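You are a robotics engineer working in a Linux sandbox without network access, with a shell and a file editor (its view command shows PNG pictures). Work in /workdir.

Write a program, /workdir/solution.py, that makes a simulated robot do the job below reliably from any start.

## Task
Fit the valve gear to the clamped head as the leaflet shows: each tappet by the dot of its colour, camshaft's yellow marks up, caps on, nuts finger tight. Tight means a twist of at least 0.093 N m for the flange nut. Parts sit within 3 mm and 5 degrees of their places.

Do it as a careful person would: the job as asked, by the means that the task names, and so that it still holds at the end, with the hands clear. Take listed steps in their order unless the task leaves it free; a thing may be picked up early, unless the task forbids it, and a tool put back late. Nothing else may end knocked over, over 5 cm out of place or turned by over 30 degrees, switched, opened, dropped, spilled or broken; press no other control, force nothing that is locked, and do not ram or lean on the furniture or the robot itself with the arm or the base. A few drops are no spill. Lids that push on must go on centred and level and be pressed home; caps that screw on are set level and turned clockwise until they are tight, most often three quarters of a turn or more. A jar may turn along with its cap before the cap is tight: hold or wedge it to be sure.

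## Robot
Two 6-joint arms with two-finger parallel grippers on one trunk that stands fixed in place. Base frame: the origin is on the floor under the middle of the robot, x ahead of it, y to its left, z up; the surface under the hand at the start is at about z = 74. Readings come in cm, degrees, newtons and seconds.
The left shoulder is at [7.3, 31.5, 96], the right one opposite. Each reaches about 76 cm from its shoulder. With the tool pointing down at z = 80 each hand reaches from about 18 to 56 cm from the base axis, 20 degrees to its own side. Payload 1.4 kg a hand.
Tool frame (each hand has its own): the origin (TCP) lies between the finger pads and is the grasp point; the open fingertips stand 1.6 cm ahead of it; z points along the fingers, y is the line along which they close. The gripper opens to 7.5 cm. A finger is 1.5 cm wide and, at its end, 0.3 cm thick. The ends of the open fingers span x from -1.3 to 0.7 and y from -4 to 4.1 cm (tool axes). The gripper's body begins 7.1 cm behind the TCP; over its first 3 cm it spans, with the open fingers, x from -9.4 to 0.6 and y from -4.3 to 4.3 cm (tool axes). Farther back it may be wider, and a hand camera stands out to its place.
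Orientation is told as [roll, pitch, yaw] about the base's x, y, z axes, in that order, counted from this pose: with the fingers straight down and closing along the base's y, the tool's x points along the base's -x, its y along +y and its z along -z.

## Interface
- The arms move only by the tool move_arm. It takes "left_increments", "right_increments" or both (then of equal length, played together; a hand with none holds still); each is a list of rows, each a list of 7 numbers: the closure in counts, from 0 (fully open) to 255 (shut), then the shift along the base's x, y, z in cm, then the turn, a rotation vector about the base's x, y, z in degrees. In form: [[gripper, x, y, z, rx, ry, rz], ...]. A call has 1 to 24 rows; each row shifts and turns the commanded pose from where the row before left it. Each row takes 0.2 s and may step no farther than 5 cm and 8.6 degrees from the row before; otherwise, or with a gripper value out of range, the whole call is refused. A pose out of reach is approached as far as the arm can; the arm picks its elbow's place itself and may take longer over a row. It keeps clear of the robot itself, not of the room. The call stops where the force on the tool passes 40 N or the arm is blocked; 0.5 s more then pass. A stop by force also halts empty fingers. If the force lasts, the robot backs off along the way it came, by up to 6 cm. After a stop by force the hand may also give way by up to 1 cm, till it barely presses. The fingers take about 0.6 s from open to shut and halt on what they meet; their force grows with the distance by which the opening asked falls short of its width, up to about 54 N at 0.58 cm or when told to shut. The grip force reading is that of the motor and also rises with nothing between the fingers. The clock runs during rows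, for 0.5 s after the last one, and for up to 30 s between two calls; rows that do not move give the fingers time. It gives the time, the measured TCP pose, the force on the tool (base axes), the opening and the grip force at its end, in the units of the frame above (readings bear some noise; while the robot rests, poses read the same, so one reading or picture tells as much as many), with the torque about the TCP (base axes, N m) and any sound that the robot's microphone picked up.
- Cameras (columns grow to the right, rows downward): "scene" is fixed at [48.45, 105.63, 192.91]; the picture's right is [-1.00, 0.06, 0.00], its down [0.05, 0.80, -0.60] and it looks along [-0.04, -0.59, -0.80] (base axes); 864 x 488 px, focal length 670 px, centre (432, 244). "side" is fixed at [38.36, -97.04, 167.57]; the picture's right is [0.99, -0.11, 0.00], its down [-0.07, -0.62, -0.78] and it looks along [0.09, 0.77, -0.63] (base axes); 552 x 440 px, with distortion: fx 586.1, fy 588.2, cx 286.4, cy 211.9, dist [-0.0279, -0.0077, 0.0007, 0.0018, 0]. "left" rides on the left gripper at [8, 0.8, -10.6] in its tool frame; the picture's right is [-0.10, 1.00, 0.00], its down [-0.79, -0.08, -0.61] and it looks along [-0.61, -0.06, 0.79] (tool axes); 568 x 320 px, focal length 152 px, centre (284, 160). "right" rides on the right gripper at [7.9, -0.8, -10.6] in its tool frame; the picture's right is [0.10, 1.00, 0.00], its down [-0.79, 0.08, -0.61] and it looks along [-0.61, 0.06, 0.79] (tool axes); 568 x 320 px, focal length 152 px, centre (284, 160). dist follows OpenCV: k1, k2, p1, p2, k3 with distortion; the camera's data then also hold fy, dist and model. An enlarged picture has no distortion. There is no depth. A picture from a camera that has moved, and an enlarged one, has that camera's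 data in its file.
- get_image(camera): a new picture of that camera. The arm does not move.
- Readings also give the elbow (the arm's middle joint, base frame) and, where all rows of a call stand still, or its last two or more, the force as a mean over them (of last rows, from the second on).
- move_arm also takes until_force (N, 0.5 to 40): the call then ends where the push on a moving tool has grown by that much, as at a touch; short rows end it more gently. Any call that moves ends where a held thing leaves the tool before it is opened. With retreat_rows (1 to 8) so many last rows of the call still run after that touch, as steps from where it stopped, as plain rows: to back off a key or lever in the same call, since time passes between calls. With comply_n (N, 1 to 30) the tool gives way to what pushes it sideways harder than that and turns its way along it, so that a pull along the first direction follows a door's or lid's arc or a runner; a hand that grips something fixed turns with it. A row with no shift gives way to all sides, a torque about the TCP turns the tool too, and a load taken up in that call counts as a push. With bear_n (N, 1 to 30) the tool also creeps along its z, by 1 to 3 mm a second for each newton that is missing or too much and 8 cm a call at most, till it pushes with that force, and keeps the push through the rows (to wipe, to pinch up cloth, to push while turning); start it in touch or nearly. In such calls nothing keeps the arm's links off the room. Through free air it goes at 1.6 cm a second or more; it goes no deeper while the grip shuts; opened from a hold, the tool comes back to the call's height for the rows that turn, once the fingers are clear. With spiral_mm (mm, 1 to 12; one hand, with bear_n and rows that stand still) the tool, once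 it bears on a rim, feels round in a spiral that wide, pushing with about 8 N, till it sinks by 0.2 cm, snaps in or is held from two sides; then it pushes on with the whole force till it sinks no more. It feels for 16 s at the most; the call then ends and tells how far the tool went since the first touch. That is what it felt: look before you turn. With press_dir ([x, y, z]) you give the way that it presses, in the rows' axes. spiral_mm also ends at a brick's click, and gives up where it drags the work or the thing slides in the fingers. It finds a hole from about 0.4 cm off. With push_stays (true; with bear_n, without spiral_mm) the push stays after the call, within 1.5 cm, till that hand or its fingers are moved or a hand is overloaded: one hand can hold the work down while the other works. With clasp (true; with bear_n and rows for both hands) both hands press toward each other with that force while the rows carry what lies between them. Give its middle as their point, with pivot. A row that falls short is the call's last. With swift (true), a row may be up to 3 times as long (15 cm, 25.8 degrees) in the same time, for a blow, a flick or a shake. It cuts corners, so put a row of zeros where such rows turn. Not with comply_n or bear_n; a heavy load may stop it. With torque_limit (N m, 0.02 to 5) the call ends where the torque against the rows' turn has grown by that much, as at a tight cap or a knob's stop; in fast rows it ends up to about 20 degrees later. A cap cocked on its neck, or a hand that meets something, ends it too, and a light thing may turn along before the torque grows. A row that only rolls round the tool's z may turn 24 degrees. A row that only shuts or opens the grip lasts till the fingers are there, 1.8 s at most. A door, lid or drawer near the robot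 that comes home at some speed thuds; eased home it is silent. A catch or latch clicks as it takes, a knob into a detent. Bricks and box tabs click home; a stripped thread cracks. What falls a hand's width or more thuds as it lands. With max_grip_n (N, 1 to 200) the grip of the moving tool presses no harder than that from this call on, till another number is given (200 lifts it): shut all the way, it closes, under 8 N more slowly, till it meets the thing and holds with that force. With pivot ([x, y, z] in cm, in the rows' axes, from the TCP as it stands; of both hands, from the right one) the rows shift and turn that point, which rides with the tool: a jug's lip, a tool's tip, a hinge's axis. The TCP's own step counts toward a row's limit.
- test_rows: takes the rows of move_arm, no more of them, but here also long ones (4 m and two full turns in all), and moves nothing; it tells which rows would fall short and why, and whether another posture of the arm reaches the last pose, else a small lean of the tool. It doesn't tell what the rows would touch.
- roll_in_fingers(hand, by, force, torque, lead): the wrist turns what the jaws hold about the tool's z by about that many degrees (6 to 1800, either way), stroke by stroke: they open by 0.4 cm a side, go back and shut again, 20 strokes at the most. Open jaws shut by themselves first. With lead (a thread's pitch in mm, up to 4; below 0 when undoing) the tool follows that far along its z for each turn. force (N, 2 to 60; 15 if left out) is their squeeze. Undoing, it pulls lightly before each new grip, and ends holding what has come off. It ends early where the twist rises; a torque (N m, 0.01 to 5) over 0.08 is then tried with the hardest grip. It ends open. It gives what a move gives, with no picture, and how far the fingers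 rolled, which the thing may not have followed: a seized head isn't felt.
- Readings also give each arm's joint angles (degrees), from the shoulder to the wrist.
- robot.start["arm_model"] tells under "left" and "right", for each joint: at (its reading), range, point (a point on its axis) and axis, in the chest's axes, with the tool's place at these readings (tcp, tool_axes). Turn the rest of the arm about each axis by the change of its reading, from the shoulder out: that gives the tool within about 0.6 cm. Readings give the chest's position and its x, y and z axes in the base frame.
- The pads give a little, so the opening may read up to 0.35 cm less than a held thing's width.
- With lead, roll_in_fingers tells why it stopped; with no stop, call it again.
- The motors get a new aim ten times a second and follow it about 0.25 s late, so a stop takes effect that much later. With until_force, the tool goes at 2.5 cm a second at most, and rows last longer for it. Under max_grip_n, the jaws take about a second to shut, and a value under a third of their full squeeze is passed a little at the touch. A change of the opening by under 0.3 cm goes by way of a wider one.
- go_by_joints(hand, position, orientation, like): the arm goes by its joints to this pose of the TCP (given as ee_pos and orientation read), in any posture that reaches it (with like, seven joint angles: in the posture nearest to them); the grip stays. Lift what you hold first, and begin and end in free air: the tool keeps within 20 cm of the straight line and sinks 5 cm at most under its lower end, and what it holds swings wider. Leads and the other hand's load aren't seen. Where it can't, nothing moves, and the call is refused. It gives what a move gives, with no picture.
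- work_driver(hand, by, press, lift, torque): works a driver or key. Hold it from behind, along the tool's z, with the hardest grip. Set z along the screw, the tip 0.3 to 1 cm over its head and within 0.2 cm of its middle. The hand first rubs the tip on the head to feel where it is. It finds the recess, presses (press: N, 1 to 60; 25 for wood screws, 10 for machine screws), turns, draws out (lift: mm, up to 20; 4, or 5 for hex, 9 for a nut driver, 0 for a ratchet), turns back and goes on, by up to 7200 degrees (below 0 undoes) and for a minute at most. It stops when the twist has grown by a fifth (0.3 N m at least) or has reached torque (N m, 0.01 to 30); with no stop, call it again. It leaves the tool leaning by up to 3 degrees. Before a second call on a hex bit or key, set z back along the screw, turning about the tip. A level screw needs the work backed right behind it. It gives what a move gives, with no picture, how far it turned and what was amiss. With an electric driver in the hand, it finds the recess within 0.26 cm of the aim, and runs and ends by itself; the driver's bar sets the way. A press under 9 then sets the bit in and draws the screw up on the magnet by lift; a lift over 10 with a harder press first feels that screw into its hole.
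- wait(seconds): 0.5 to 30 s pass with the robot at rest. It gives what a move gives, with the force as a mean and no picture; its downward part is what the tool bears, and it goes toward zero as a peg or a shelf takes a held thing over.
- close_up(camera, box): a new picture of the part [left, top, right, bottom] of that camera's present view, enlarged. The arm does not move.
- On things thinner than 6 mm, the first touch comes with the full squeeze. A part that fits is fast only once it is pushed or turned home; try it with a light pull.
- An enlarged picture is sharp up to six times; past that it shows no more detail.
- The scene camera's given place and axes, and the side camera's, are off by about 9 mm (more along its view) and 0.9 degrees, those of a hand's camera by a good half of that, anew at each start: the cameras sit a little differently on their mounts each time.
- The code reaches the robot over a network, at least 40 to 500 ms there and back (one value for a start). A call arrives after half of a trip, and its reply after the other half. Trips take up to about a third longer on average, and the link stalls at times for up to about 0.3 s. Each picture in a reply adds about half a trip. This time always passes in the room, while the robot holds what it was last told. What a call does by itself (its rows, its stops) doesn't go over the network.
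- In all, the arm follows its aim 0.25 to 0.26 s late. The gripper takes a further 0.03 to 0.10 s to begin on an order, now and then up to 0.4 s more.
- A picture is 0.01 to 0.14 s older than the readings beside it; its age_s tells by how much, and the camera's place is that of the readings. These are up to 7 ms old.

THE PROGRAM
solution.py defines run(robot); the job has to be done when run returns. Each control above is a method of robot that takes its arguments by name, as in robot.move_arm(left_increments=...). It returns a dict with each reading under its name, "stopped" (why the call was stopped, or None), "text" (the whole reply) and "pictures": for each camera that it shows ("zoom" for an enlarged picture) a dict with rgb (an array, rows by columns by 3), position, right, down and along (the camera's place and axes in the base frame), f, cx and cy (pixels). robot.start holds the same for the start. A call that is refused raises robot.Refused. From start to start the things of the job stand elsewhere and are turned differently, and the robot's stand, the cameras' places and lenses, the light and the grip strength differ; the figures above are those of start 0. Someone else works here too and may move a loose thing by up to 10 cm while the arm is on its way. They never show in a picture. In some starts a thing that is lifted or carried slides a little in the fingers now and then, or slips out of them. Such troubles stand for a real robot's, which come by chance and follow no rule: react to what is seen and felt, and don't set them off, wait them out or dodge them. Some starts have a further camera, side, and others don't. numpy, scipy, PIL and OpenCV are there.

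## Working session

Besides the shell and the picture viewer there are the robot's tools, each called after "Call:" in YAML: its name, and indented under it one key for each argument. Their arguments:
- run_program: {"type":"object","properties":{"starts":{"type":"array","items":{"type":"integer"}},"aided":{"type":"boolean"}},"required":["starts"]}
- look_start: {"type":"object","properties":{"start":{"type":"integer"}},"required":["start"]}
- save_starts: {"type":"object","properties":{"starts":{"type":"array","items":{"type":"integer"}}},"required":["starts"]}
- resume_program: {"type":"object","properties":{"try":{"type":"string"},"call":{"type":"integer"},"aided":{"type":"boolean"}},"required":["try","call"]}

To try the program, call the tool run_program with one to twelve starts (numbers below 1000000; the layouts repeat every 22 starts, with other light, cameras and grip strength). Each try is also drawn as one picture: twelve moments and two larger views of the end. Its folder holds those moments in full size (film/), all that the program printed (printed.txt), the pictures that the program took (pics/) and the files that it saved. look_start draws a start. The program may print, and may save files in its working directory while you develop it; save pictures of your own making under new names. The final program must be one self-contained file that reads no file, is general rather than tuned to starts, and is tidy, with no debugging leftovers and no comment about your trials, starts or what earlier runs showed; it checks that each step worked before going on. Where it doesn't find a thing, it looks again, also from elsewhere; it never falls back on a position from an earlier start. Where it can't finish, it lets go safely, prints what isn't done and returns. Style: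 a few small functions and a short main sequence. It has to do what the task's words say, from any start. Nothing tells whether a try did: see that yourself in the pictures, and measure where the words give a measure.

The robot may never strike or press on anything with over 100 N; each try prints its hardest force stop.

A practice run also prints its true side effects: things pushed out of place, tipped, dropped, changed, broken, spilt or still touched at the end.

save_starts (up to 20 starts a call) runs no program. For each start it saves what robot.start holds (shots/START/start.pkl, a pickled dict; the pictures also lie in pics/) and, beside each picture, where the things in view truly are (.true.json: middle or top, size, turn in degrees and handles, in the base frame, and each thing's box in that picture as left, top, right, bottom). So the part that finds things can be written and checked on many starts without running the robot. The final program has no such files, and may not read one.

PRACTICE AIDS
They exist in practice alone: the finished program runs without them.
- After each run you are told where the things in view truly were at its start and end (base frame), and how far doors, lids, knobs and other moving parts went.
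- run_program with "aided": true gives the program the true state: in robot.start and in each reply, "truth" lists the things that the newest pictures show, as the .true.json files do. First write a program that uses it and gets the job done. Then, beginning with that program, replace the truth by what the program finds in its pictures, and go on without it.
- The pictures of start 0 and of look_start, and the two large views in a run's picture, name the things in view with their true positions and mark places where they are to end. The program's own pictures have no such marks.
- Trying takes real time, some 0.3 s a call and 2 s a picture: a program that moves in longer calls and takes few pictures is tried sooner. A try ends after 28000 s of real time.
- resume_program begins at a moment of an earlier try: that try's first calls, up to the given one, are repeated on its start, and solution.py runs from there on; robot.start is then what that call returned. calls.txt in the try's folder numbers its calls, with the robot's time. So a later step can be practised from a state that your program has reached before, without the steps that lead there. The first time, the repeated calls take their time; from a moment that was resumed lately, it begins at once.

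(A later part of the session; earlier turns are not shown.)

```bash
cd /workdir && cat src/f_plan.py && cat src/g_bench.py
```

```text
# ---------------------------------------------------------------- room for the hand

ROOM_ENOUGH, BARRED = 2.5, 1000
LAST_RESORT = 0.3  # how much room a hold may lack where there is no other
WRIST_MOTOR = combinations((-10, -7.5, -5), spread(4, 2), WRIST + np.array([-4, 4]))
ARCHES = [np.zeros(6)] + [size * np.array([0, -1, elbow, wrist, 0, 0])
                          for size in (8, 16, 28) for elbow, wrist in ((0, 0), (0.9, 0.1), (0.4, 0.6))]


@lru_cache
def hand_points(opening):
    """Points spread over the fingers, the palm, the wrist and the camera, in the tool frame."""
    points = [combinations(np.linspace(-9.6, 0.8, 6), np.linspace(-4.7, 4.7, 5), (-5.9, -10)),
              carry(pose((8, 0, -10.6), turn(-38 * Y)), combinations((-1.5, -0.5, 0.5), spread(2.6, 1.3), (0, -1.5, -3))),
              combinations((2.5, 5), (-1, 1), [-12]),
              lathed((4.5, -14), (4.5, -19), (4.5, -24), centre=(-CRANK, 0), sides=8)]
    for z in np.r_[TIP:-2.2:-0.45, -2.4:-4.7:-0.275]:
        back, thickness = (np.interp(-z, -FINGER_PROFILE[:, 0], FINGER_PROFILE[:, i]) for i in (1, 2))
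        ys = opening / 2 + np.linspace(0, thickness, int(thickness / 0.65) + 2)
        rim = np.vstack([block([back], ys, [z]), block(np.linspace(back, FINGER_FRONT, 4)[1:], ys[[0, -1]], [z])])
        points += [rim, rim * (1, -1, 1)]
    return np.vstack(points)


def shut_on_fixture(tools, width, obstacles):
    """Which of these tool frames have the head or the rest between their fingers, so that these can't shut to the width."""
    zs = np.arange(0.7, -4.7, -0.45)
    backs = np.c_[np.interp(-zs, -FINGER_PROFILE[:, 0], FINGER_PROFILE[:, 1]), 0 * zs + width / 2, zs]
    fixtures = [thing for thing in obstacles if thing[0] in (HEAD, REST)]
    return room_around(carry(tools, np.vstack([backs, backs * (1, -1, 1)])), fixtures) < 0


def with_wrist(tools, joints, points):
    """These points of the tool frames in the world, and those of the motor that stands out from the wrist."""
    frames = links(joints)
    return np.concatenate([carry(tools, points), carry(tools @ inv(frames[-1]) @ frames[3], WRIST_MOTOR)], -2)


def room_around(points, obstacles):
    """How far each set of points is from the nearest obstacle. Nothing is reached from below."""
    flat = points.reshape(-1, 3)
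    room = np.minimum(4 * flat[:, 2], ROOM_ENOUGH)
    for shape, frame in obstacles:
        boxes = [carry(frame, corners) for corners, _ in shape.pieces]
        about = np.flatnonzero(within_reach_of(np.vstack(boxes), flat))
        for corners, (_, planes) in zip(boxes, shape.pieces):
            near, planes = about[within_reach_of(corners, flat[about])], planes @ inv(frame)
            planes = planes[planes[:, 2] > -0.1]
            beside = np.maximum(corners.min(0) - flat[near], flat[near] - corners.max(0))[:, :2].max(1)
            room[near] = np.minimum(room[near], np.maximum((flat[near] @ planes[:, :3].T + planes[:, 3]).max(1), beside))
    return room.reshape(points.shape[:-1]).min(-1)


def within_reach_of(corners, points):
    low, high = corners.min(0) - ROOM_ENOUGH, corners.max(0) + ROOM_ENOUGH
    x, y, z = points.T
    return (x > low[0]) & (x < high[0]) & (y > low[1]) & (y < high[1]) & (z < high[2])


def joint_margin(joints):
    return np.minimum(joints - JOINT_RANGE[0], JOINT_RANGE[1] - joints).min(-1)


def hidden(eyes, points, obstacles):
    """Which points the head or the robot's trunk hides from these eyes."""
    return np.any([shape.hides(frame, eyes, points, 0) for shape, frame in obstacles if shape in (HEAD, TRUNK)], axis=0)


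def strain(arm, tools, opening, rise, obstacles, watched, lift=raised):
    """How awkward each tool frame is for the arm to come down to from rise above it; BARRED or more where it can't.

    It counts against a frame if the watched point is hidden from the hand's camera.
    """
    flat = tools.reshape(-1, 4, 4)
    costs, lean = np.full(len(flat), np.inf), angle_between(flat[:, :3, 2], -Z)
    near = np.flatnonzero((lean < 75) & (joint_margin(joints_for(inv(arm.stand @ frame_of(arm.errors[0])) @ flat)) > -10))
    for some in np.array_split(near, len(near) // 200 + 1) if len(near) else ():
        way = np.stack([flat[some], lift(flat[some], rise / 2), lift(flat[some], rise)])
        joints = arm.joints_at(way)
        margin, checked = joint_margin(joints).min(0), 1 if lift is raised else 3
        room = room_around(with_wrist(way[:checked], joints[:checked], hand_points(opening)), obstacles).min(0)
        eyes = (flat[some] @ arm.mount)[:, :3, 3]
        blind = hidden(eyes, np.broadcast_to(watched, tools.shape[:-2] + (3,)).reshape(-1, 3)[some], obstacles)
        cost = np.exp(-margin / 12) * 1.5 + 0.25 / np.maximum(room, 0.1) + (lean[some] / 45) ** 2 + (lean[some] / 50) ** 6 + 3 * blind
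        lack = np.maximum(0.1 - room, 0) + np.maximum(-margin, 0) / 10
        costs[some] = np.where(lack > LAST_RESORT, BARRED * (1 + lack), cost + 12 * (lack > 0) + 30 * lack)
    return costs.reshape(tools.shape[:-2])


def vantages(arm, target, swing, height):
    """Tool frames, the most upright first, from which the hand's camera sees the target in front of the fingers."""
    x, y, _ = target - arm.stand[:3, 3]
    tools = turned((np.degrees(np.arctan2(y, x)) + swing) * Z) @ holds_at(0, (5, 10, 0, 15, 20, 25, 30, -10, 35, 40, -20))
    tools[:, :3, 3] = 0
    eyes, rays = (tools @ arm.mount)[:, :3, 3], tools[:, :3, :3] @ unit(Z - 0.25 * X)
    tools[:, :3, 3] = target - eyes - rays * (target[2] - height - eyes[:, 2:]) / rays[:, 2:]
    return tools[joint_margin(arm.joints_at(tools)) > 4]


def level_route(arm, goal):
    """Joint readings that lead straight up, level across and straight down to the goal."""
    start, top = arm.tool, max(arm.tool[2, 3], goal[2, 3])
    corners = np.array([start, raised(start, top - start[2, 3]), raised(goal, top - goal[2, 3]), goal])
    legs = [a @ frame_of(np.linspace(0, step_of(inv(a) @ b), 7)[1:]) for a, b in zip(corners, corners[1:])]
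    return arm.joints_at(np.vstack(legs))


def route_to(arm, goal, points, obstacles):
    """Joint readings that lead up, across and down to the goal and keep these points of the tool clear. Or None."""
    ends = np.array([arm.tool, goal])
    end_rooms = room_around(with_wrist(ends, arm.joints_at(ends), points), obstacles)

    def clear(joints, wanted):
        """Whether the way through these readings has the wanted room. Near its ends it needs less."""
        if joint_margin(joints[1:]).min() < min(joint_margin(joints[0]), 0) - 2:
            return False
        tools = arm.tools_at(joints)
        away = norm(tools[:, None, :3, 3] - ends[:, :3, 3], axis=-1)
        need = (end_rooms - 0.4 * np.abs(end_rooms) - 0.02 + 0.12 * np.maximum(away - 8, 0)).min(1)
        return (room_around(with_wrist(tools, joints, points), obstacles) > np.minimum(need, wanted)).all()

    def legs_from(tool, wanted):
        inward = unit((arm.stand[:3, 3] - tool[:3, 3]) * (1, 1, 0))
        yield arm.joints_at(tool[None])
        for height in (3, 6, 10, 16):
            rises = np.linspace(0, height, height // 2 + 2)[:, None]
            for back, nod in ((0, 0), (0, 2), (0.4, 0), (0.4, 2), (1, 0), (-0.5, 1)):
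                nods = turn(nod * np.maximum(rises - 2, 0) * np.cross(Z, inward))
                leg = arm.joints_at(pose(tool[:3, 3] + rises * (Z + back * inward), nods @ tool[:3, :3]))
                if clear(leg, wanted):
                    yield leg
                    break

    for wanted in (ROOM_ENOUGH - 0.3, 1.0):
        ways = product(legs_from(ends[0], wanted), legs_from(goal, wanted), ARCHES)
        for up, down, arch in sorted(ways, key=lambda way: len(way[0]) + len(way[1]) + norm(way[2]) / 3):
            shares = np.linspace(0, 1, 4 * int((np.abs(up[-1] - down[-1]) + 2 * np.abs(arch)).max() / 8 + 1) + 1)[:, None]
            across = up[-1] + shares * (down[-1] - up[-1]) + np.sin(np.pi * shares) * arch
            if clear(across[::4], wanted) and clear(across, wanted):
                return np.vstack([up[1:], across[4::4], down[-2::-1] if len(down) > 1 else down[:0]])
    return None


# ---------------------------------------------------------------- the bench and what is on it

PARKED = {side: pose((25, y, 100), turn(-12 * Y)) @ DOWN for side, y in (("left", 52), ("right", -52))}
TILES, TILE = pose(combinations((-14, 14), (-24, 24, -48, 48, 0), [0])), block((-15, 15), (-14, 14), (0, 2))
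STRIPS, STRIP = pose(combinations([-19], (0, -27, 27), [0])), block((-9, 7), (-33, 33), (0, 6))


class Part:
    """A part with its frame. One that is caught leans in the mouth of its bore."""

    def __init__(self, kind, frame):
        self.kind, self.frame, self.fitted, self.caught = kind, frame, False, False

    @property
    def lie(self):
        return self.kind.stance(self.frame)[0]


class Bench:
    """The arms, the fixed cameras, and all that is known of the things round them."""

    def __init__(self, robot):
        self.robot, self.arms = robot, [Arm(robot, side) for side in SHOULDERS]
        self.head, self.leaflet, self.lenses = np.zeros(3), pose(10 * X), {}
        self.parts, self.phantoms, self.last_seen, self.changed = [], [], STRIPS[0], True

    def things(self, *but):
        """The shapes and frames of all that stands round the hands, but for these parts."""
        return ([(HEAD, np.eye(4)), (REST, pose(REST_MIDDLE)), (LEAFLET_STAND, self.leaflet), (TRUNK, pose(-self.head))]
                + [(part.kind.shape, part.frame) for part in self.parts if part not in but])

    def loose(self, kind):
        return [part for part in self.parts if part.kind is kind and not part.fitted]

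    def forget(self, part):
        self.parts.remove(part)
        heading = np.degrees(np.arctan2(-part.frame[0, 1], part.frame[1, 1]))
        self.last_seen, self.changed = pose(part.frame[:3, 3] * (1, 1, 0), turn(heading * Z)), True

    # ---- moving about

    def travel(self, arm, goal, staying=()):
        """Takes the hand and what it holds to this frame, with the other arm out of the way unless it is to stay."""
        for other in self.arms:
            if other not in (*arm.team, *staying):
                self.park(other)
        self.take(arm, goal)

    def take(self, arm, goal):
        points = hand_points(round(arm.opening, 1))
        if arm.part:
            points = np.vstack([points, carry(arm.held, arm.part.kind.shape.points[::7])])
        route = level_route(arm, goal) if arm.team[1:] else route_to(arm, goal, points, self.things(arm.part))
        if route is None:
            raise Mishap("there was no free way")
        arm.parked = False
        if not arm.follow(route, 2 if arm.part else 4, rest=3):
            raise Mishap(arm.stopped)

    def park(self, arm):
        if not arm.parked:
            self.take(arm, pose(-self.head) @ PARKED[arm.side])
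            arm.parked = True

    def go_and_see(self, arm, target, swing, height):
        """Takes the hand to where its camera sees the target. Tells whether it could."""
        for tool in vantages(arm, target, swing, height):
            if room_around(carry(tool, hand_points(FULL_OPENING)), self.things()) > 2:
                with suppress(Mishap):
                    self.travel(arm, tool)
                    return arm.set_opening(FULL_OPENING)
        return False

    # ---- setting up

    def locate_head(self):
        """Parks the arms and makes the head the world's origin."""
        for arm in self.arms:
            arm.move(raised(arm.tool, BENCH_IN_BASE + 27 - arm.tool[2, 3]), PARKED[arm.side], pace=4)
        head = find_head([View(picture) for picture in self.robot.start["pictures"].values()])
        if head is None:
            head = find_head([View(self.robot.get_image(camera=name)["pictures"][name]) for name in self.robot.start["pictures"]])
        if head is None:
            raise Mishap("the head wasn't found")
        self.head = head
        for arm in self.arms:
            arm.stand, arm.parked = pose(-head) @ arm.stand, True

    def fixed_view(self, name, points, screens=((HEAD, np.eye(4)),)):
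        view = close_up(self.robot, name, self.lenses[name], points)
        view.frame, view.screens = self.lenses[name].frame, list(screens)
        return view

    def place_cameras(self):
        """Places the fixed cameras by the deck, and returns their views of it."""
        views = []
        for name in self.robot.start["pictures"].keys() - SHOULDERS.keys():
            self.lenses[name] = lens = View(self.robot.start["pictures"][name])
            lens.frame = pose(-self.head) @ lens.frame
            view = self.fixed_view(name, block((-10, 10), (-24, 24), [DECK]))
            if place_view(view, 4):
                lens.frame = view.frame
                views.append(view)
            else:
                del self.lenses[name]
        return views

    def calibrate(self, arm):
        """Teaches an arm where its fingers and the head truly are, and returns its views of the deck."""
        if not any(arm.find_fingers() > 0.6 for _ in range(2)):
            raise Mishap(f"the {arm.side} camera didn't show its fingers")
        views, side = [], np.sign(SHOULDERS[arm.side][1])
        for y, swing, height in ((8, 0, 25), (12, -35, 22), (12, 35, 22), (16, -70, 20), (0, 0, 21), (14, 0, 19), (4, 20, 24)):
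            if len(views) < 5 and self.go_and_see(arm, np.array([0, side * y, DECK]), side * swing, height):
                view = arm.sight_deck([(HEAD, np.eye(4))], max(6 / 2.5 ** len(views), 0.6))
                views += [view] if view else []
        if len(views) < 2:
            raise Mishap(f"the {arm.side} camera didn't find the deck")
        return views

    def set_up(self):
        """Gets to know the head, the arms and the leaflet. Returns the kind of tappet that each dot asks for."""
        self.locate_head()
        behind = block((8, 45), (-33, 33), (0, 27))
        decks = self.place_cameras()
        leaflets = [self.fixed_view(name, behind) for name in self.lenses]
        for arm in self.arms:
            decks += self.calibrate(arm)
            leaflets.append(arm.look(behind, [(HEAD, np.eye(4))]))
        self.leaflet = find_leaflet(leaflets)
        shades = np.ma.median(np.ma.masked_invalid([dot_shades(view) for view in decks]), axis=0)
        if shades.mask.any() or (shades < 0.65).sum() != BLACK.count:
            raise Mishap("the dots couldn't be read")
        return [BLACK if shade < 0.65 else SILVER for shade in shades]

    # ---- looking for the parts

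    def lookouts(self, places):
        """Each of these frames with a function that takes pictures there: the fixed cameras, then the hands from all sides."""
        for name, lens in sorted(self.lenses.items()):
            for place in places:
                if lens.holds(lens.project(place[:3, 3]), -20):
                    for arm in self.arms:
                        self.park(arm)
                    yield partial(self.fixed_view, name), place
< truncated lines 289-310 >
    def missing(self):
        return [kind for kind in KINDS if sum(part.kind is kind for part in self.parts) < kind.count]

    def survey(self, kind):
        """Looks for the missing parts, if one has just gone missing or none of this kind is at hand."""
        if not self.loose(kind) and not self.changed:
            self.phantoms = []
        if self.changed or not self.loose(kind):
            if SHAFT in self.missing():
                self.look_for_camshaft()
            if set(self.missing()) - {SHAFT}:
                self.look_for_small_parts()
        self.changed = False
        if not self.loose(kind):
            raise Mishap("none was found")


# ---------------------------------------------------------------- choosing hands, holds and stopovers

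HOVER = 3.8
EASY, HOP = 6.0, 4.0  # the cost of a way that needs no second thought, and what a stopover adds
LONGEST_LEVER = 55  # how far from its shoulder an arm lifts the camshaft with ease
STROKES = {60: 2.5, 120: 0.6, 180: 0.0}  # what it costs to screw a nut on in strokes of so many degrees


class Seat:
    """The place where a part is to end. Its landmark is a shape with its frame that can be seen right there.

    Its visitor is the arm that may have left a part on it.
    """

    def __init__(self, kind, position, landmark=None):
        self.kind, self.frame, self.landmark, self.visitor = kind, pose(position), landmark, None
        self.name = f"{kind.name} at x = {position[0]:g}, y = {position[1]:g}"


def stopovers(kind):
    """The frames at which a part can be put down on its way."""
    if kind is SHAFT:
        places = [(*REST_MIDDLE[:2], ON_REST, end, roll) for end in (0, 180) for roll in range(0, 360, 15)]
        places += [(x, side * y, 2, end, roll) for x, y in ((-23, 25), (-11, 32)) for side in (-1, 1)
                   for end in (0, 180) for roll in range(0, 360, 90)]
        return np.array([pose(place[:3], turn(place[3] * Z) @ turn(place[4] * Y)) for place in places])
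    places = np.vstack([block((-20, -11, -2), (-37, -29, 29, 37), [0]), block([-23], (-18, -6, 6, 18), [0]),
                        block((-17, -12), (-18, 18), [0]), block(REST_MIDDLE[:1], (-4, 4), [REST_PLATE])])
    on_deck = pose(block([-4.1 if kind.shape is TAPPET else -4.6], (-13, -6, 6, 13), [DECK]), turn(90 * Z))
    return np.vstack([(pose(places)[:, None] @ yaws((0, 45, 90, 135) if kind is CAPS else [0])).reshape(-1, 4, 4), on_deck])


@lru_cache
def tumbles(kind, lie):
    """How a fallen part can be turned about a quarter nearer to upright: its frames then, holds, and the costs by both."""
    lying = kind.lies[lie]
    along, facing, tilt, aside, depth = combinations((-2.6, 2.6) if kind is CAPS else [0], (0, 180), spread(55, 5),
                                                     (-0.5, -0.1, 0.3), (0.3, 0.6, 0.9)).T
    middles = carry(lying, np.outer(along, X) + 0.55 * kind.height * Z) * (1, 0, 1)
    holds = inv(lying) @ pose(middles) @ yaws(facing) @ pinches(tilt, aside, depth)
    angles = np.array([angle for angle in np.r_[-90:-60:5, 90:60:-5] if kind.stance(turned(angle * Y) @ lying)[0] == (lie > 1)])
    ends = stood(turned(np.outer(angles, Y)) @ lying, kind.shape)
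    wobbles = (90 - np.abs(angles)) * carry(ends, kind.shape.points)[..., 2].max(1) ** 2 / 140
    costs = wobbles[:, None] ** 2 + 0.5 / depth + 4 * (aside + 0.1) ** 2
    for tools in (lying @ holds, ends[:, None] @ holds):
        room = room_around(carry(tools, hand_points(kind.span)), [])
        costs = costs + (angle_between(tools[..., :3, 2], -Z) / 50) ** 4 + 0.3 / np.maximum(room, 1e-3)
    handy = costs.min(0) < costs.min() + EASY
    return ends, holds[handy], costs[:, handy]


class Errand:
    """Finds the easiest way to bring a part to the seat. Whim blurs the costs, so that other ways get their turn."""

    def __init__(self, bench, seat, whim):
        self.bench, self.seat, self.kind, self.whim = bench, seat, seat.kind, whim
        loose = bench.loose(seat.kind)
        upright = [part for part in loose if not part.lie]
        self.parts = [part for part in upright if gap(part.frame, seat.frame)[0] < 3.5] or upright or loose[:1]
        self.around = bench.things(*self.parts[:len(self.parts) == 1])

    def blurred(self, costs):
        return costs + self.whim * np.random.random(np.shape(costs))

    def at_place(self, arm, frame, holds, obstacles):
        """The costs of taking or leaving a part that stands free at this frame, with each of these holds."""
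        tools = frame @ holds
        costs = strain(arm, tools, self.kind.span, HOVER, obstacles, frame[..., :3, 3] + 0.5 * Z, backed)
        costs += BARRED * shut_on_fixture(tools, self.kind.width, obstacles)
        lean, lever = angle_between(tools[..., :3, 2], -Z), norm((frame - arm.stand)[..., :2, 3], axis=-1)
        return costs + self.kind.weight * ((lean / 100) ** 2 + np.maximum(lever - LONGEST_LEVER, 0) / 4)

    def at_seat(self, arm, holds):
        """The costs, by way and hold, of fitting a part, and for each way the length of a stroke and the part's frame."""
        kind, seat = self.kind, self.seat
        frames = seat.frame @ (yaws(np.arange(0, 360, 10)) if kind is NUTS else kind.turns)
        costs = strain(arm, raised(frames, kind.let_go)[:, None] @ holds, kind.width + kind.ease, kind.mouth + 3 - kind.let_go,
                       self.bench.things(*self.parts), carry(seat.frame, (kind.mouth + 0.5) * Z))
        if kind.shape is TAPPET:  # a hand that leans far sees little of the deck
            costs += (angle_between(holds[:, :3, 2], -Z) / 35) ** 4
        if kind is not NUTS:
            return costs, list(product([0], frames))
        swept = [np.max([np.roll(costs, k, 0) for k in range(arc // 10 + 1)], 0) + extra for arc, extra in STROKES.items()]
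        return np.vstack(swept), list(product(STROKES, frames))

    def with_both_hands(self, frame):
        """The cost of taking the camshaft by two lobes from this frame straight to its seat, and the arms' holds."""
        if self.kind is not SHAFT or angle_between(frame[:3, 1], Y) > 20:
            return np.inf, {}
        arms, costs, ys = self.bench.arms, [], []
        for arm, holds in zip(arms, LOBE_HOLDS):
            costs.append(self.blurred(sum(
                strain(arm, end @ holds, LOBE_WIDTH + PLAY, BEARING + SHAFT.mouth + 3 - end[2, 3], self.around, end[:3, 3] + 3 * Z)
                for end in (frame, self.seat.frame))))
            ys.append(with_wrist(frame @ holds, arm.joints_at(frame @ holds), hand_points(LOBE_WIDTH))[..., 1])
        crowding = np.maximum(3 - (ys[0].min(1)[:, None] - ys[1].max(1)), 0)
        left, right = np.unravel_index((costs[0][:, None] + costs[1] + crowding).argmin(), crowding.shape)
        return (max(costs[0][left], costs[1][right]) + crowding[left, right] + 1,
                dict(zip(arms, (LOBE_HOLDS[0][left], LOBE_HOLDS[1][right]))))

    @cached_property
    def direct(self):
        """The costs, by arm and hold, of going straight to the seat."""
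        costs = [self.at_seat(arm, self.kind.holds[:self.kind.firm])[0].min(0) for arm in self.bench.arms]
        return np.pad(costs, ((0, 0), (0, len(self.kind.holds) - self.kind.firm)), constant_values=np.inf)

    @cached_property
    def spots(self):
        """The stopovers that are free."""
        points = self.kind.shape.points[::5]
        return np.array([spot for spot in stopovers(self.kind) if room_around(carry(spot, points) + Z / 2, self.around[2:]) > 0.4])

    @cached_property
    def onward(self):
        """The cost of going on from each free stopover, and the least cost of going on by arm and hold."""
        holds = self.kind.turns[::len(self.kind.turns) // 10 + 1, None] @ self.kind.holds
        stops = np.array([[self.at_place(arm, spot, holds, self.around).min(0) for arm in self.bench.arms] for spot in self.spots])
        with_hold, two_handed = self.direct, [self.with_both_hands(spot)[0] for spot in self.spots]
        for _ in range(3):
            from_spot = np.minimum((stops + with_hold).min((1, 2)), two_handed) + HOP
            with_hold = np.minimum(with_hold, (stops + from_spot[:, None, None]).min(0))
        return from_spot, with_hold

    @lru_cache(maxsize=4)
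    def places(self, lie):
        """The frames at which a part can be left with this lie, and the cost of going on from each."""
        if not lie:
            return self.spots, self.onward[0]
        places = np.unique([spot[:3, 3] for spot in self.spots if spot[2, 3] == 0 and abs(spot[1, 3]) > 20], axis=0)
        frames = np.vstack(pose(places)[:, None] @ yaws(np.arange(0, 360, 30))) @ self.kind.lies[lie]
        _, holds, costs = tumbles(self.kind, lie)
        holds = holds[np.argsort(costs.min(0))[:24:3]]
        return frames, np.min([self.at_place(arm, frames[:, None], holds, self.around).min(1) for arm in self.bench.arms], 0) + HOP

    def best_place(self, arm, lie, hold, firm):
        """The cost and frame of the best stopover for a part that is to have this lie, with the tool at this frame on it.

        Only a firm hold is exact enough for the narrow places on the deck.
        """
        frames, from_there = self.places(lie)
        from_there = np.minimum(from_there, 99) + BARRED * (frames[:, 2, 3] == DECK) * (not firm)
        frames = frames[:, None] @ self.kind.ways(lie)
        costs = self.blurred(self.at_place(arm, frames, hold, self.around) + from_there[:, None])
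        return costs.min(), np.vstack(frames)[costs.argmin()]

    def askew_grip(self, arm, part):
        """Searches the leaning, twisted and shallow holds on a small part. Returns the least cost and its hold."""
        lying, period = self.kind.lies[part.lie], min(360 / len(self.kind.ways(part.lie)), 180)
        length, width, height = np.ptp(carry(lying, self.kind.shape.points), axis=0)
        rolls = part.lie == 1 and self.kind is not CAPS

        def twist(yaw):
            return (yaw + period / 2) % period - period / 2

        def holds(yaw, lean, overlap, along, tilt, aside):
            middle = pose(height / (1 + rolls) * Z) @ yaws(yaw - twist(yaw)) @ pose(np.outer(along, X)) @ yaws(twist(yaw))
            rim = pose(np.outer(np.sign(lean) * width / 2 * (not rolls), Y))
            leaning = rim @ turned(np.outer(lean, X)) @ inv(rim)
            return inv(lying) @ middle @ leaning @ pose(-np.outer(overlap, Z)) @ pinches(tilt, aside, 0)

        def costs(tries):
            """Of the barred holds, those within easier reach count as nearer to a good one."""
            yaw, lean, overlap, along = tries[:4]
            strains = np.minimum(self.at_place(arm, part.frame, holds(*tries), self.bench.things()), 4 * BARRED)
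            wrists = carry(inv(arm.stand) @ part.frame @ holds(*tries), [(-CRANK, 0, -HAND - WRIST)])[:, 0]
            strains *= 1 + (strains >= BARRED) * norm(wrists, axis=1) / 30
            return (strains + (lean / 10) ** 2 + (twist(yaw) / 20) ** 2 + (twist(yaw) / 30) ** 6 + 1 / overlap ** 2
                    + (length < 4) * (30 * along / width) ** 2)

        slide = 3.3 if length > 4 else width / 8
        bounds = [[(-180, 180), (-lean, lean), (0.3, 0.55 * height), (-slide, slide), (-25, 65), (-0.45, 0.4)] for lean in (1, 40)]
        searches = [differential_evolution(costs, box, maxiter=70, popsize=35, tol=0, atol=0.1, vectorized=True,
                                           updating="deferred", polish=False) for box in bounds]
        best = min(searches, key=lambda search: search.fun)
        return best.fun, holds(*best.x[:, None])[0]

    def askew_grips(self, extra):
        """The choices of taking each part with each arm in an askew hold."""
        grips = [(part, arm, *self.askew_grip(arm, part)) for part, arm in product(self.parts, self.bench.arms)]
        return [(self.blurred(cost) + extra, part, {arm: hold}, False, None) for part, arm, cost, hold in grips]

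    def upright_grips(self):
        """The choices of taking a part that stands upright."""
        kind, arms, holds = self.kind, self.bench.arms, self.kind.turns[:, None] @ self.kind.holds
        costs = np.array([[self.at_place(arm, part.frame, holds, self.bench.things(part)) for arm in arms] for part in self.parts])
        cost, grips = self.with_both_hands(self.parts[0].frame)
        choices = [(cost, self.parts[0], grips, True, None)]
        easy = min(cost, (costs + self.direct[:, None]).min()) < EASY
        costs = self.blurred(costs + (self.direct if easy else self.onward[1])[:, None])
        part, arm, way, hold = np.unravel_index(costs.argmin(), costs.shape)
        choices.append((costs.min(), self.parts[part], {arms[arm]: holds[way, hold]}, hold < kind.firm, None))
        return choices

    def tumbling_grips(self):
        """The choices of taking the fallen part and turning it a quarter nearer to upright."""
        kind, part, choices = self.kind, self.parts[0], []
        (ends, holds, extras), ways = tumbles(kind, part.lie), kind.ways(part.lie)
        for arm in self.bench.arms:
            picks = self.at_place(arm, part.frame, ways[:, None] @ holds, self.around)
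            for end, hold in zip(*np.unravel_index(np.argsort(self.blurred(extras + picks.min(0)), axis=None)[:8], extras.shape)):
                way, tipped = ways[picks[:, hold].argmin()], inv(kind.settled(ends[end])) @ ends[end]
                cost, frame = self.best_place(arm, int(part.lie > 1), tipped @ holds[hold], False)
                cost += extras[end, hold] - extras.min() + picks[:, hold].min()
                choices.append((cost, part, {arm: way @ holds[hold]}, False, frame @ tipped @ inv(way)))
        return choices

    def first_grip(self):
        """The part to begin with, the tool's frame on it for each arm that takes it, whether that hold is firm,
        and for a part that is to be turned over the frame at which it is let go."""
        fallen = self.parts[0].lie > 0
        choices = self.tumbling_grips() if fallen else self.upright_grips()
        if self.kind is not SHAFT and min(choice[0] for choice in choices) > (2 + fallen) * EASY + HOP:
            choices += self.askew_grips(self.onward[0].min() + 3 * EASY * fallen)
        cost, *choice = min(choices, key=lambda choice: choice[0])
        if cost >= BARRED:
            for part in self.parts:
                self.bench.forget(part)
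            raise Mishap("no hand could reach one")
        return choice

    def way_to_seat(self, arm):
        """The length of a stroke and the frame in which the held part is best fitted, or None if it can't be so."""
        costs, ways = self.at_seat(arm, inv(arm.held)[None])
        return ways[self.blurred(costs).argmin()] if costs.min() < BARRED else None

    def best_stopover(self, arm, firm=True):
        cost, frame = self.best_place(arm, arm.part.lie, inv(arm.held), firm)
        if cost >= BARRED:
            raise Mishap("there was no place to put it down")
        return frame
```

```bash
cd /workdir && cat src/h_job.py
```

```text
# ---------------------------------------------------------------- taking and leaving parts

def measure(bench, arm, part, reach):
    """Corrects a loose part's frame by a look from where the hand is. Tells whether the part was in sight.

    A look that reaches far also checks how the part lies, and is followed by a wider one if it finds nothing.
    A caught part keeps the frame in which it has just been seen to lean.
    """
    if part.caught:
        return True
    kind = part.kind
    view = arm.look(kind.shape.box(part.frame, reach + 0.8), bench.things(part))
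    if view.shows(carry(part.frame, kind.shape.points)).mean() < 0.3:
        return False
    if kind is SHAFT:
        steps = combinations(*[spread(reach, 0.28)] * 2, [0], [0], spread(30 * reach, 10), spread(2 * reach, 1))
        frame, match = fit_shape([(view, CAMSHAFT)], part.frame, [0.5, 0.5, 0.3, 1, 5, 2], steps=steps, cell=0.2)
    else:
        evidence, frame, match = fit_loose(view, kind, part.frame, reach, 24 * reach)
        if reach >= 1 and match > 0.2:
            ground = carry(frame, kind.shape.points)[:, 2].min()
            rivals = fit_lies(view, kind, view.project(carry(frame, 0.6 * kind.height * Z)), ground)
            _, frame, match = max([(FAVOUR * evidence, frame, match)] + [fit for fit in rivals if fit[2] > match - 0.05],
                                  key=lambda fit: fit[0])
        frame = kind.nearest(kind.settled(frame), part.frame)
    if match > GOOD_MATCH - 0.07 * part.lie:
        part.frame = frame
        return True
    if 1 <= reach < 2:
        return measure(bench, arm, part, 2.0)
    bench.forget(part)
    bench.phantoms.append(part.frame)
    raise Mishap("it wasn't where it had been seen")


def measure_from_afar(bench, arm, part):
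    """Tries to measure a part that is hidden from the hand that comes for it."""
    for swing in (0, -40, 40):
        if bench.go_and_see(arm, part.frame[:3, 3], swing, 24):
            arm.sight_deck(bench.things())
            if measure(bench, arm, part, 1.0):
                return


def gripping(arm, firm):
    """Whether the team's fingers stand as wide as they should on the part."""
    return all(-0.35 < mate.opening - mate.width < 0.04 if firm else 0.6 * mate.width < mate.opening < mate.width + 1
               for mate in arm.team)


def check_grip(arm, firm):
    if not gripping(arm, firm):
        raise Mishap("it slipped")


def refit(bench, arm):
    """Checks the grip, and looks at how the part sits in the fingers."""
    check_grip(arm, True)
    shape = arm.part.kind.shape
    sights = [(mate.look(shape.box(arm.tool @ arm.held, 1.3), bench.things(arm.part)), shape) for mate in arm.team]
    guess, pivot = arm.tool @ arm.held, arm.tool @ pose(BITE)
    slides = combinations(spread(0.75, 0.15), [0], spread(0.9, 0.15), [0], spread(18, 1.5 if shape is CAMSHAFT else 6), [0])
    (frame, match), (slid, slid_match) = (
        fit_shape(sights, guess, slack, pivot, steps, 0.1)
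        for slack, steps in (([0.1, 0.03, 0.1, 2, 2, 1], None), ([0.4, 0.03, 0.4, 2, 8, 1], slides)))
    if max(match, slid_match) < GOOD_MATCH - 0.1:
        raise Mishap("it had shifted in the fingers")
    for mate in arm.team:
        mate.held = inv(mate.tool) @ (slid if slid_match > match + 0.05 else frame)


def reach_for(bench, arm, part, grip, staying):
    """Brings the open fingers round the part, with the tool at this frame on it."""
    if hidden((backed(part.frame @ grip, HOVER) @ arm.mount)[:3, 3], [part.frame[:3, 3] + Z], bench.things(part))[0]:
        measure_from_afar(bench, arm, part)
    arm.set_opening(arm.width + PLAY)
    bench.travel(arm, backed(part.frame @ grip, HOVER), staying)
    arm.sight_deck(bench.things())
    measure(bench, arm, part, 1.0)
    if strain(arm, part.frame @ grip, arm.width + PLAY - 0.2, 0, bench.things(part), part.frame[:3, 3]) > 1.5 * BARRED:
        raise Mishap("it stood differently from how it had seemed")
    arm.move(backed(part.frame @ grip, 1.9))
    measure(bench, arm, part, 0.28)
    arm.glide(part.frame @ grip, 0.12, backed)


def pick(bench, part, grips, firm):
    """Grips the part with one hand or both and lifts it. Returns the arm that leads."""
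    team = []
    for arm, grip in grips.items():
        arm.width = LOBE_WIDTH if len(grips) > 1 else part.kind.width
        reach_for(bench, arm, part, grip, team)
        team.append(arm)
    part.caught = False
    for arm, grip in grips.items():
        arm.team, arm.part, arm.held = sorted(team, key=lambda mate: mate is not arm), part, inv(arm.tool) @ part.frame
        arm.held[1, 3] = inv(grip)[1, 3]
    arm.set_opening(0)
    if not gripping(arm, firm):
        if arm.opening > 0.5 * arm.width:
            open_and_leave(arm, PLAY)
        raise Mishap("the fingers didn't close on it properly")
    for mate in team:
        mate.load = part.kind.weight / len(team)
    lift_off(arm, raised if firm else backed)
    check_grip(arm, firm)
    return arm


def lift_off(arm, lift):
    """Lifts the held part, and lets go of one that won't come up."""
    start = arm.tool
    for _ in range(2):
        if arm.move(lift(start, HOVER), pace=0.8) or gap(start, arm.tool)[0] > HOVER / 2 or not gripping(arm, False):
            return
    arm.move(start, pace=0.5, push=0 * Z)
    set_down_here(arm)
    raise Mishap("it wouldn't come up")


def open_and_leave(arm, ease):
    """Opens the fingers by so much round the part and draws back."""
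    arm.set_opening(max(arm.width, arm.opening) + ease)
    for mate in arm.team:
        mate.team, mate.part, mate.load = [mate], None, 0
        mate.move(backed(mate.tool, 1.5), backed(mate.tool, HOVER), pace=0.8)


def let_go(arm, ease):
    """Takes the load off the hand and leaves the part, which then counts as standing where it is."""
    arm.move(arm.tool, push=-arm.load * Z)
    arm.part.frame = arm.tool @ arm.held
    open_and_leave(arm, ease)


def set_down_here(arm):
    """Lowers a hand till what it holds bears on something, and lets go."""
    height = np.inf
    while 2.5 < arm.tool[2, 3] < height - 0.4:
        height = arm.tool[2, 3]
        arm.move(raised(arm.tool, -1), push=0 * Z)
    let_go(arm, PLAY)


def put_down(bench, arm, frame):
    part, tool = arm.part, frame @ inv(arm.held)
    bench.travel(arm, raised(tool, HOVER))
    part.frame = arm.tool @ arm.held
    arm.sight_deck(bench.things())
    check_grip(arm, False)
    arm.glide(raised(tool, 1.5 if arm.load else 0.5), 0.25)
    arm.move(raised(tool, -0.1), pace=0.3, push=0 * Z)
    arm.move(tool, push=-(arm.load + 2) * Z)
    let_go(arm, PLAY)
    frame = pose(np.r_[part.frame[:2, 3], frame[2, 3]], frame)
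    part.frame = frame if part.kind is SHAFT else part.kind.settled(frame)


# ---------------------------------------------------------------- fitting parts

PITCH, NUT_ON_STUD = 0.125, 0.7


def take_bearings(bench, arm, seat):
    """Corrects the arm's model by a look at the deck or, where that is hidden, at the seat's landmark."""
    if arm.part:
        arm.part.frame = arm.tool @ arm.held
    if all([mate.sight_deck(bench.things()) for mate in arm.team]) or not seat.landmark:
        return
    shape, frame = seat.landmark
    view = arm.look(shape.box(frame, 1), [thing for thing in bench.things()[1:] if shape is PEDESTAL or thing[0] is not CAP])
    steps = combinations(*[spread(0.4, 0.1)] * 2, [0], [0], [0], [0])
    seen, match = fit_shape([(view, shape)], frame, [0.2, 0.2, 0.1, 0.2, 0.2, 0.3], steps=steps, cell=0.1)
    if match > GOOD_MATCH:
        view.frame = frame @ inv(seen) @ view.frame
        arm.learn(view)


def height_over(arm, frame):
    return (arm.tool @ arm.held - frame)[2, 3]


def set_in(bench, arm, seat, frame, low):
    """Lines the held part up over the frame and lowers it to the height low, trying again where it catches."""
    kind, surely_in = seat.kind, low + (0.17 if seat.kind is NUTS else 0.45)
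    aside = 0.35 * Y * np.sign(min(frame[1, 3] - np.array(PEDESTALS), key=abs)) * (kind.shape is TAPPET)

    def tool_at(height, offset=0 * Z):
        return pose(height * Z + offset) @ frame @ inv(arm.held)

    bench.travel(arm, tool_at(kind.mouth + 3, aside))
    take_bearings(bench, arm, seat)
    refit(bench, arm)
    arm.glide(tool_at(kind.mouth + 0.9, aside), 0.3)
    for attempt in range(4):
        take_bearings(bench, arm, seat)
        refit(bench, arm)
        arm.glide(tool_at(kind.mouth + 0.2), 0.07)
        arm.move(tool_at(max(kind.mouth - 0.7, low)), pace=0.15, push=0 * Z)
        arm.move(tool_at(low), pace=0.3, push=0 * Z)
        if kind is NUTS or kind is not SHAFT and height_over(arm, frame) > surely_in:
            arm.move(tool_at(low), push=-3 * Z)
        if attempt and kind is not SHAFT and height_over(arm, frame) > surely_in:
            arm.feel_round()
        if height_over(arm, frame) < surely_in + 0.08 * bool(attempt):
            return
        arm.move(raised(arm.tool, 0.5), pace=0.5, push=0 * Z)
        arm.move(tool_at(kind.mouth + 0.9), pace=0.5)
    raise Mishap("it wouldn't go in")


def look_at_fit(bench, arm, seat, part):
    """Corrects the frame of a part on its seat by a look. Returns its height over the seat."""
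    take_bearings(bench, arm, seat)
    kind, swivel = seat.kind, 30 * (seat.kind is NUTS)
    guess = pose(seat.frame[:3, 3], turn(turn_of(part.frame)[2] * Z))
    view = arm.look(kind.shape.box(raised(guess, 0.7), 1.3), bench.things(part))
    steps = combinations(*[spread(0.12, 0.12)] * 2, np.arange(-0.1, kind.mouth + 0.1, 0.07), [0], [0], spread(swivel, 6))
    frame, match = fit_shape([(view, kind.shape)], guess, [0.08, 0.08, 0.5, 2, 2, swivel], steps=steps, cell=0.08)
    if match < (0.65 if kind is NUTS else 0.5):
        return np.inf
    part.frame = frame
    return (frame - seat.frame)[2, 3]


def look_at_lean(bench, arm, seat, part):
    """Tells whether a tappet leans in the mouth of its bore, and if so corrects its frame."""
    guess = raised(seat.frame, 1.1)
    view = arm.look(TAPPET.box(guess, 1.6), bench.things(part))
    steps = combinations(*[spread(0.45, 0.15)] * 2, spread(0.6, 0.3), *[spread(36, 9)] * 2, [0])
    frame, match = fit_shape([(view, TAPPET)], guess, [0.3, 0.3, 0.5, 20, 20, 1], steps=steps)
    leans = match > 0.37 and angle_between(frame[:3, 2], Z) > 12 and (frame - seat.frame)[2, 3] > 0.4
    if leans:
        part.frame = frame
    return leans


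def press_home(bench, arm, seat, part):
    """Presses on the middle of a part with the shut fingers. Returns the height over its seat that they felt."""
    pokes = holds_at(seat.kind.height)
    pokes[:, 0, 3] -= [np.average(tip[:, 0], weights=np.exp(-tip[:, 2] / 0.1)) for tip in carry(pokes, FINGERTIP)]
    tools = ((seat.frame @ yaws(np.arange(0, 360, 10)))[:, None] @ pokes).reshape(-1, 4, 4)
    costs = strain(arm, tools, 0, HOVER, bench.things(part), carry(seat.frame, HOVER * Z)) + gap(arm.tool, tools)[1] / 45
    tool = tools[costs.argmin()]
    arm.set_opening(0)
    if arm.opening > 1:
        open_and_leave(arm, PLAY)
        raise Mishap("something was still between the fingers")
    bench.travel(arm, raised(tool, HOVER))
    take_bearings(bench, arm, seat)
    arm.glide(raised(tool, (part.frame - seat.frame)[2, 3] + 0.4), 0.2)
    arm.move(tool, pace=0.3, push=0 * Z)
    arm.move(tool, push=-6 * Z, rest=4)
    height = (arm.tool - tool)[2, 3]
    arm.move(arm.tool, push=0 * Z)
    arm.move(raised(tool, HOVER))
    return height


def screw_on(bench, arm, seat, frame, arc):
    """Turns the nut that sits on its stud in strokes of this arc, till it is so tight that it forces the fingers apart."""
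    part, height = arm.part, NUT_ON_STUD
    grip = inv(arm.held)

    def tools_at(angles):
        return raised(frame, height) @ yaws(-np.array(angles, float)) @ grip

    for stroke in range(9 * 360 // arc):
        narrowest, push = arm.opening, -3 * Z * (height > 0.45)
        for angles in np.split(np.arange(10, arc + 1, 10), arc // 20 if height < 0.12 + PITCH * arc / 360 else 1):
            height = max(height - PITCH * 10 * len(angles) / 360, 0)
            arm.move(*tools_at(angles), push=push)
            narrowest = min(narrowest, arm.opening)
            if arm.opening > narrowest + 0.045 and height < 0.3:
                return let_go(arm, PLAY)
        if push.any():
            arm.move(arm.tool, push=0 * Z)
        part.frame, arm.part = raised(frame, height), None
        arm.set_opening(NUTS.span)
        arm.move(*tools_at(range(arc - 10, -1, -10)))
        if (stroke + 1) * arc % 360 == 0:
            seen = look_at_fit(bench, arm, seat, part)
            height = np.clip(seen, 0, 1) if seen < np.inf else height
        arm.move(*tools_at([0]))
        arm.set_opening(0)
        arm.part = part
        check_grip(arm, False)
    raise Mishap("it wouldn't tighten")


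def note_fitted(seat, part):
    part.frame, part.fitted = pose(seat.frame[:3, 3], turn(turn_of(part.frame)[2] * Z)), True


def fit_nut(bench, arm, seat, arc, frame):
    """Screws the held nut onto its stud, and checks that it didn't bind on the way down."""
    part = arm.part
    set_in(bench, arm, seat, frame, NUT_ON_STUD - 0.1)
    screw_on(bench, arm, seat, frame, arc)
    if 0.5 < look_at_fit(bench, arm, seat, part) < np.inf:
        raise Mishap("it bound before it was down")
    note_fitted(seat, part)


def leave_on_seat(bench, arm, seat, frame):
    """Sets the held part in as deep as the fingers have room, and lets go."""
    kind, part, seat.visitor = seat.kind, arm.part, arm

    def room(heights, ease):
        return room_around(carry(raised(frame, heights) @ inv(arm.held), hand_points(arm.width + ease)), bench.things(part))

    lows = np.linspace(0, kind.let_go, 8)
    low = lows[np.minimum(room(lows, kind.ease), 0.2).argmax()]
    set_in(bench, arm, seat, frame, low)
    let_go(arm, PLAY if room(low, PLAY) > 0.2 and kind is not SHAFT else kind.ease)


def seat_firmly(bench, arm, seat):
    """Presses home what may have been left on the seat. Tells whether a part sits there then, by feel and by sight."""
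    kind, level = seat.kind, 0
    known = [part for part in bench.loose(kind) if gap(part.frame, seat.frame)[0] < 3.5]
    part = known[0] if known else Part(kind, raised(seat.frame, kind.mouth))
    for _ in range(2):
        felt = press_home(bench, arm, seat, part)
        seen = look_at_fit(bench, arm, seat, part)
        level += abs(felt) < 0.25
        sure = level == 2 or abs(felt) < 0.5 and seen < 0.25
        part.caught = not sure and kind.shape is TAPPET and felt > -1.2 and look_at_lean(bench, arm, seat, part)
        if felt < -0.5 and not part.caught:
            seat.visitor = None
            if part in bench.parts:
                bench.forget(part)
                raise Mishap("it wasn't on its seat")
            return False
        if part not in bench.parts:
            bench.parts.append(part)
        if sure or abs(felt) < 0.25 and not part.caught:
            note_fitted(seat, part)
            return True
    print(f"{seat.name}: it didn't sit down")
    return False


# ---------------------------------------------------------------- the job

def recover(bench, seat):
    """Frees the hands after a mishap: what they still hold is put down, what they have lost is forgotten."""
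    for arm in bench.arms:
        if arm.part and any(mate.opening < 0.5 * mate.width for mate in arm.team):
            arm.part.frame = arm.tool @ arm.held
            bench.forget(arm.part)
            for mate in arm.team:
                mate.team = [mate]
                if mate.opening > 0.5 * mate.width:
                    set_down_here(mate)
                mate.part, mate.load = None, 0
    for arm in bench.arms:
        if arm.tool[2, 3] < 18 and not arm.part:
            arm.move(backed(arm.tool, HOVER))
        elif arm.tool[2, 3] < 18:
            lift_off(arm, raised)
        if arm.part:
            put_down(bench, arm, pose(REST_MIDDLE + ON_REST * Z) if arm.team[1:] else Errand(bench, seat, 2).best_stopover(arm))


def next_step(bench, seat, whim):
    """Seats a part, rights a fallen one, or takes one to a stopover or to the seat. Tells whether the seat is done."""
    if seat.visitor and seat_firmly(bench, seat.visitor, seat):
        return True
    bench.survey(seat.kind)
    errand = Errand(bench, seat, whim)
    part, grips, firm, turned_over = errand.first_grip()
    arm = pick(bench, part, grips, firm)
    seat.visitor = None
    way = (0, seat.frame) if arm.team[1:] else firm and errand.way_to_seat(arm)
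    if not way:
        put_down(bench, arm, errand.best_stopover(arm, firm) if turned_over is None else turned_over)
    elif seat.kind is NUTS:
        fit_nut(bench, arm, seat, *way)
    else:
        leave_on_seat(bench, arm, seat, way[1])
    return part.fitted


def fill(bench, seat):
    """Brings a part to the seat, step by step, unless the same mishap keeps coming back. Tells whether it sits there."""
    mishaps, shaken = [], False
    for _ in range(20):
        try:
            if shaken:
                recover(bench, seat)
            shaken = False
            if next_step(bench, seat, min(len(mishaps), 4)):
                return True
        except (Mishap, bench.robot.Refused) as mishap:
            print(f"{seat.name}: {mishap}")
            mishaps, shaken = [*mishaps, str(mishap)], True
            if mishaps.count(str(mishap)) > 4:
                break
    with suppress(Mishap, bench.robot.Refused):
        recover(bench, seat)
    return False


def seats_in_order(dots):
    """The seats in the leaflet's order: black tappets, silver tappets, camshaft, caps, nuts."""
    bearings = [pose((0, y, BEARING)) for y in PEDESTALS]
    return ([Seat(kind, (0, y, TAPPET_SEAT)) for kind in (BLACK, SILVER) for y, dot in zip(BORES, dots) if dot is kind]
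            + [Seat(SHAFT, (0, 0, BEARING))]
            + [Seat(CAPS, bearing[:3, 3], (PEDESTAL, bearing)) for bearing in bearings]
            + [Seat(NUTS, carry(bearing, (x, 0, CAPS.height)), (CAPPED, bearing)) for bearing in bearings for x in (STUD_X, -STUD_X)])


def run(robot):
    bench = Bench(robot)
    try:
        seats = seats_in_order(bench.set_up())
    except (Mishap, robot.Refused) as mishap:
        print(f"Nothing is done: {mishap}.")
        return
    while seats and fill(bench, seats[0]):
        seats.pop(0)
    for arm in bench.arms:
        with suppress(Mishap, robot.Refused):
            if arm.part:
                set_down_here(arm)
            bench.park(arm)
    print("Not done: " + "; ".join(seat.name for seat in seats) if seats else "The valve gear is fitted.")
```

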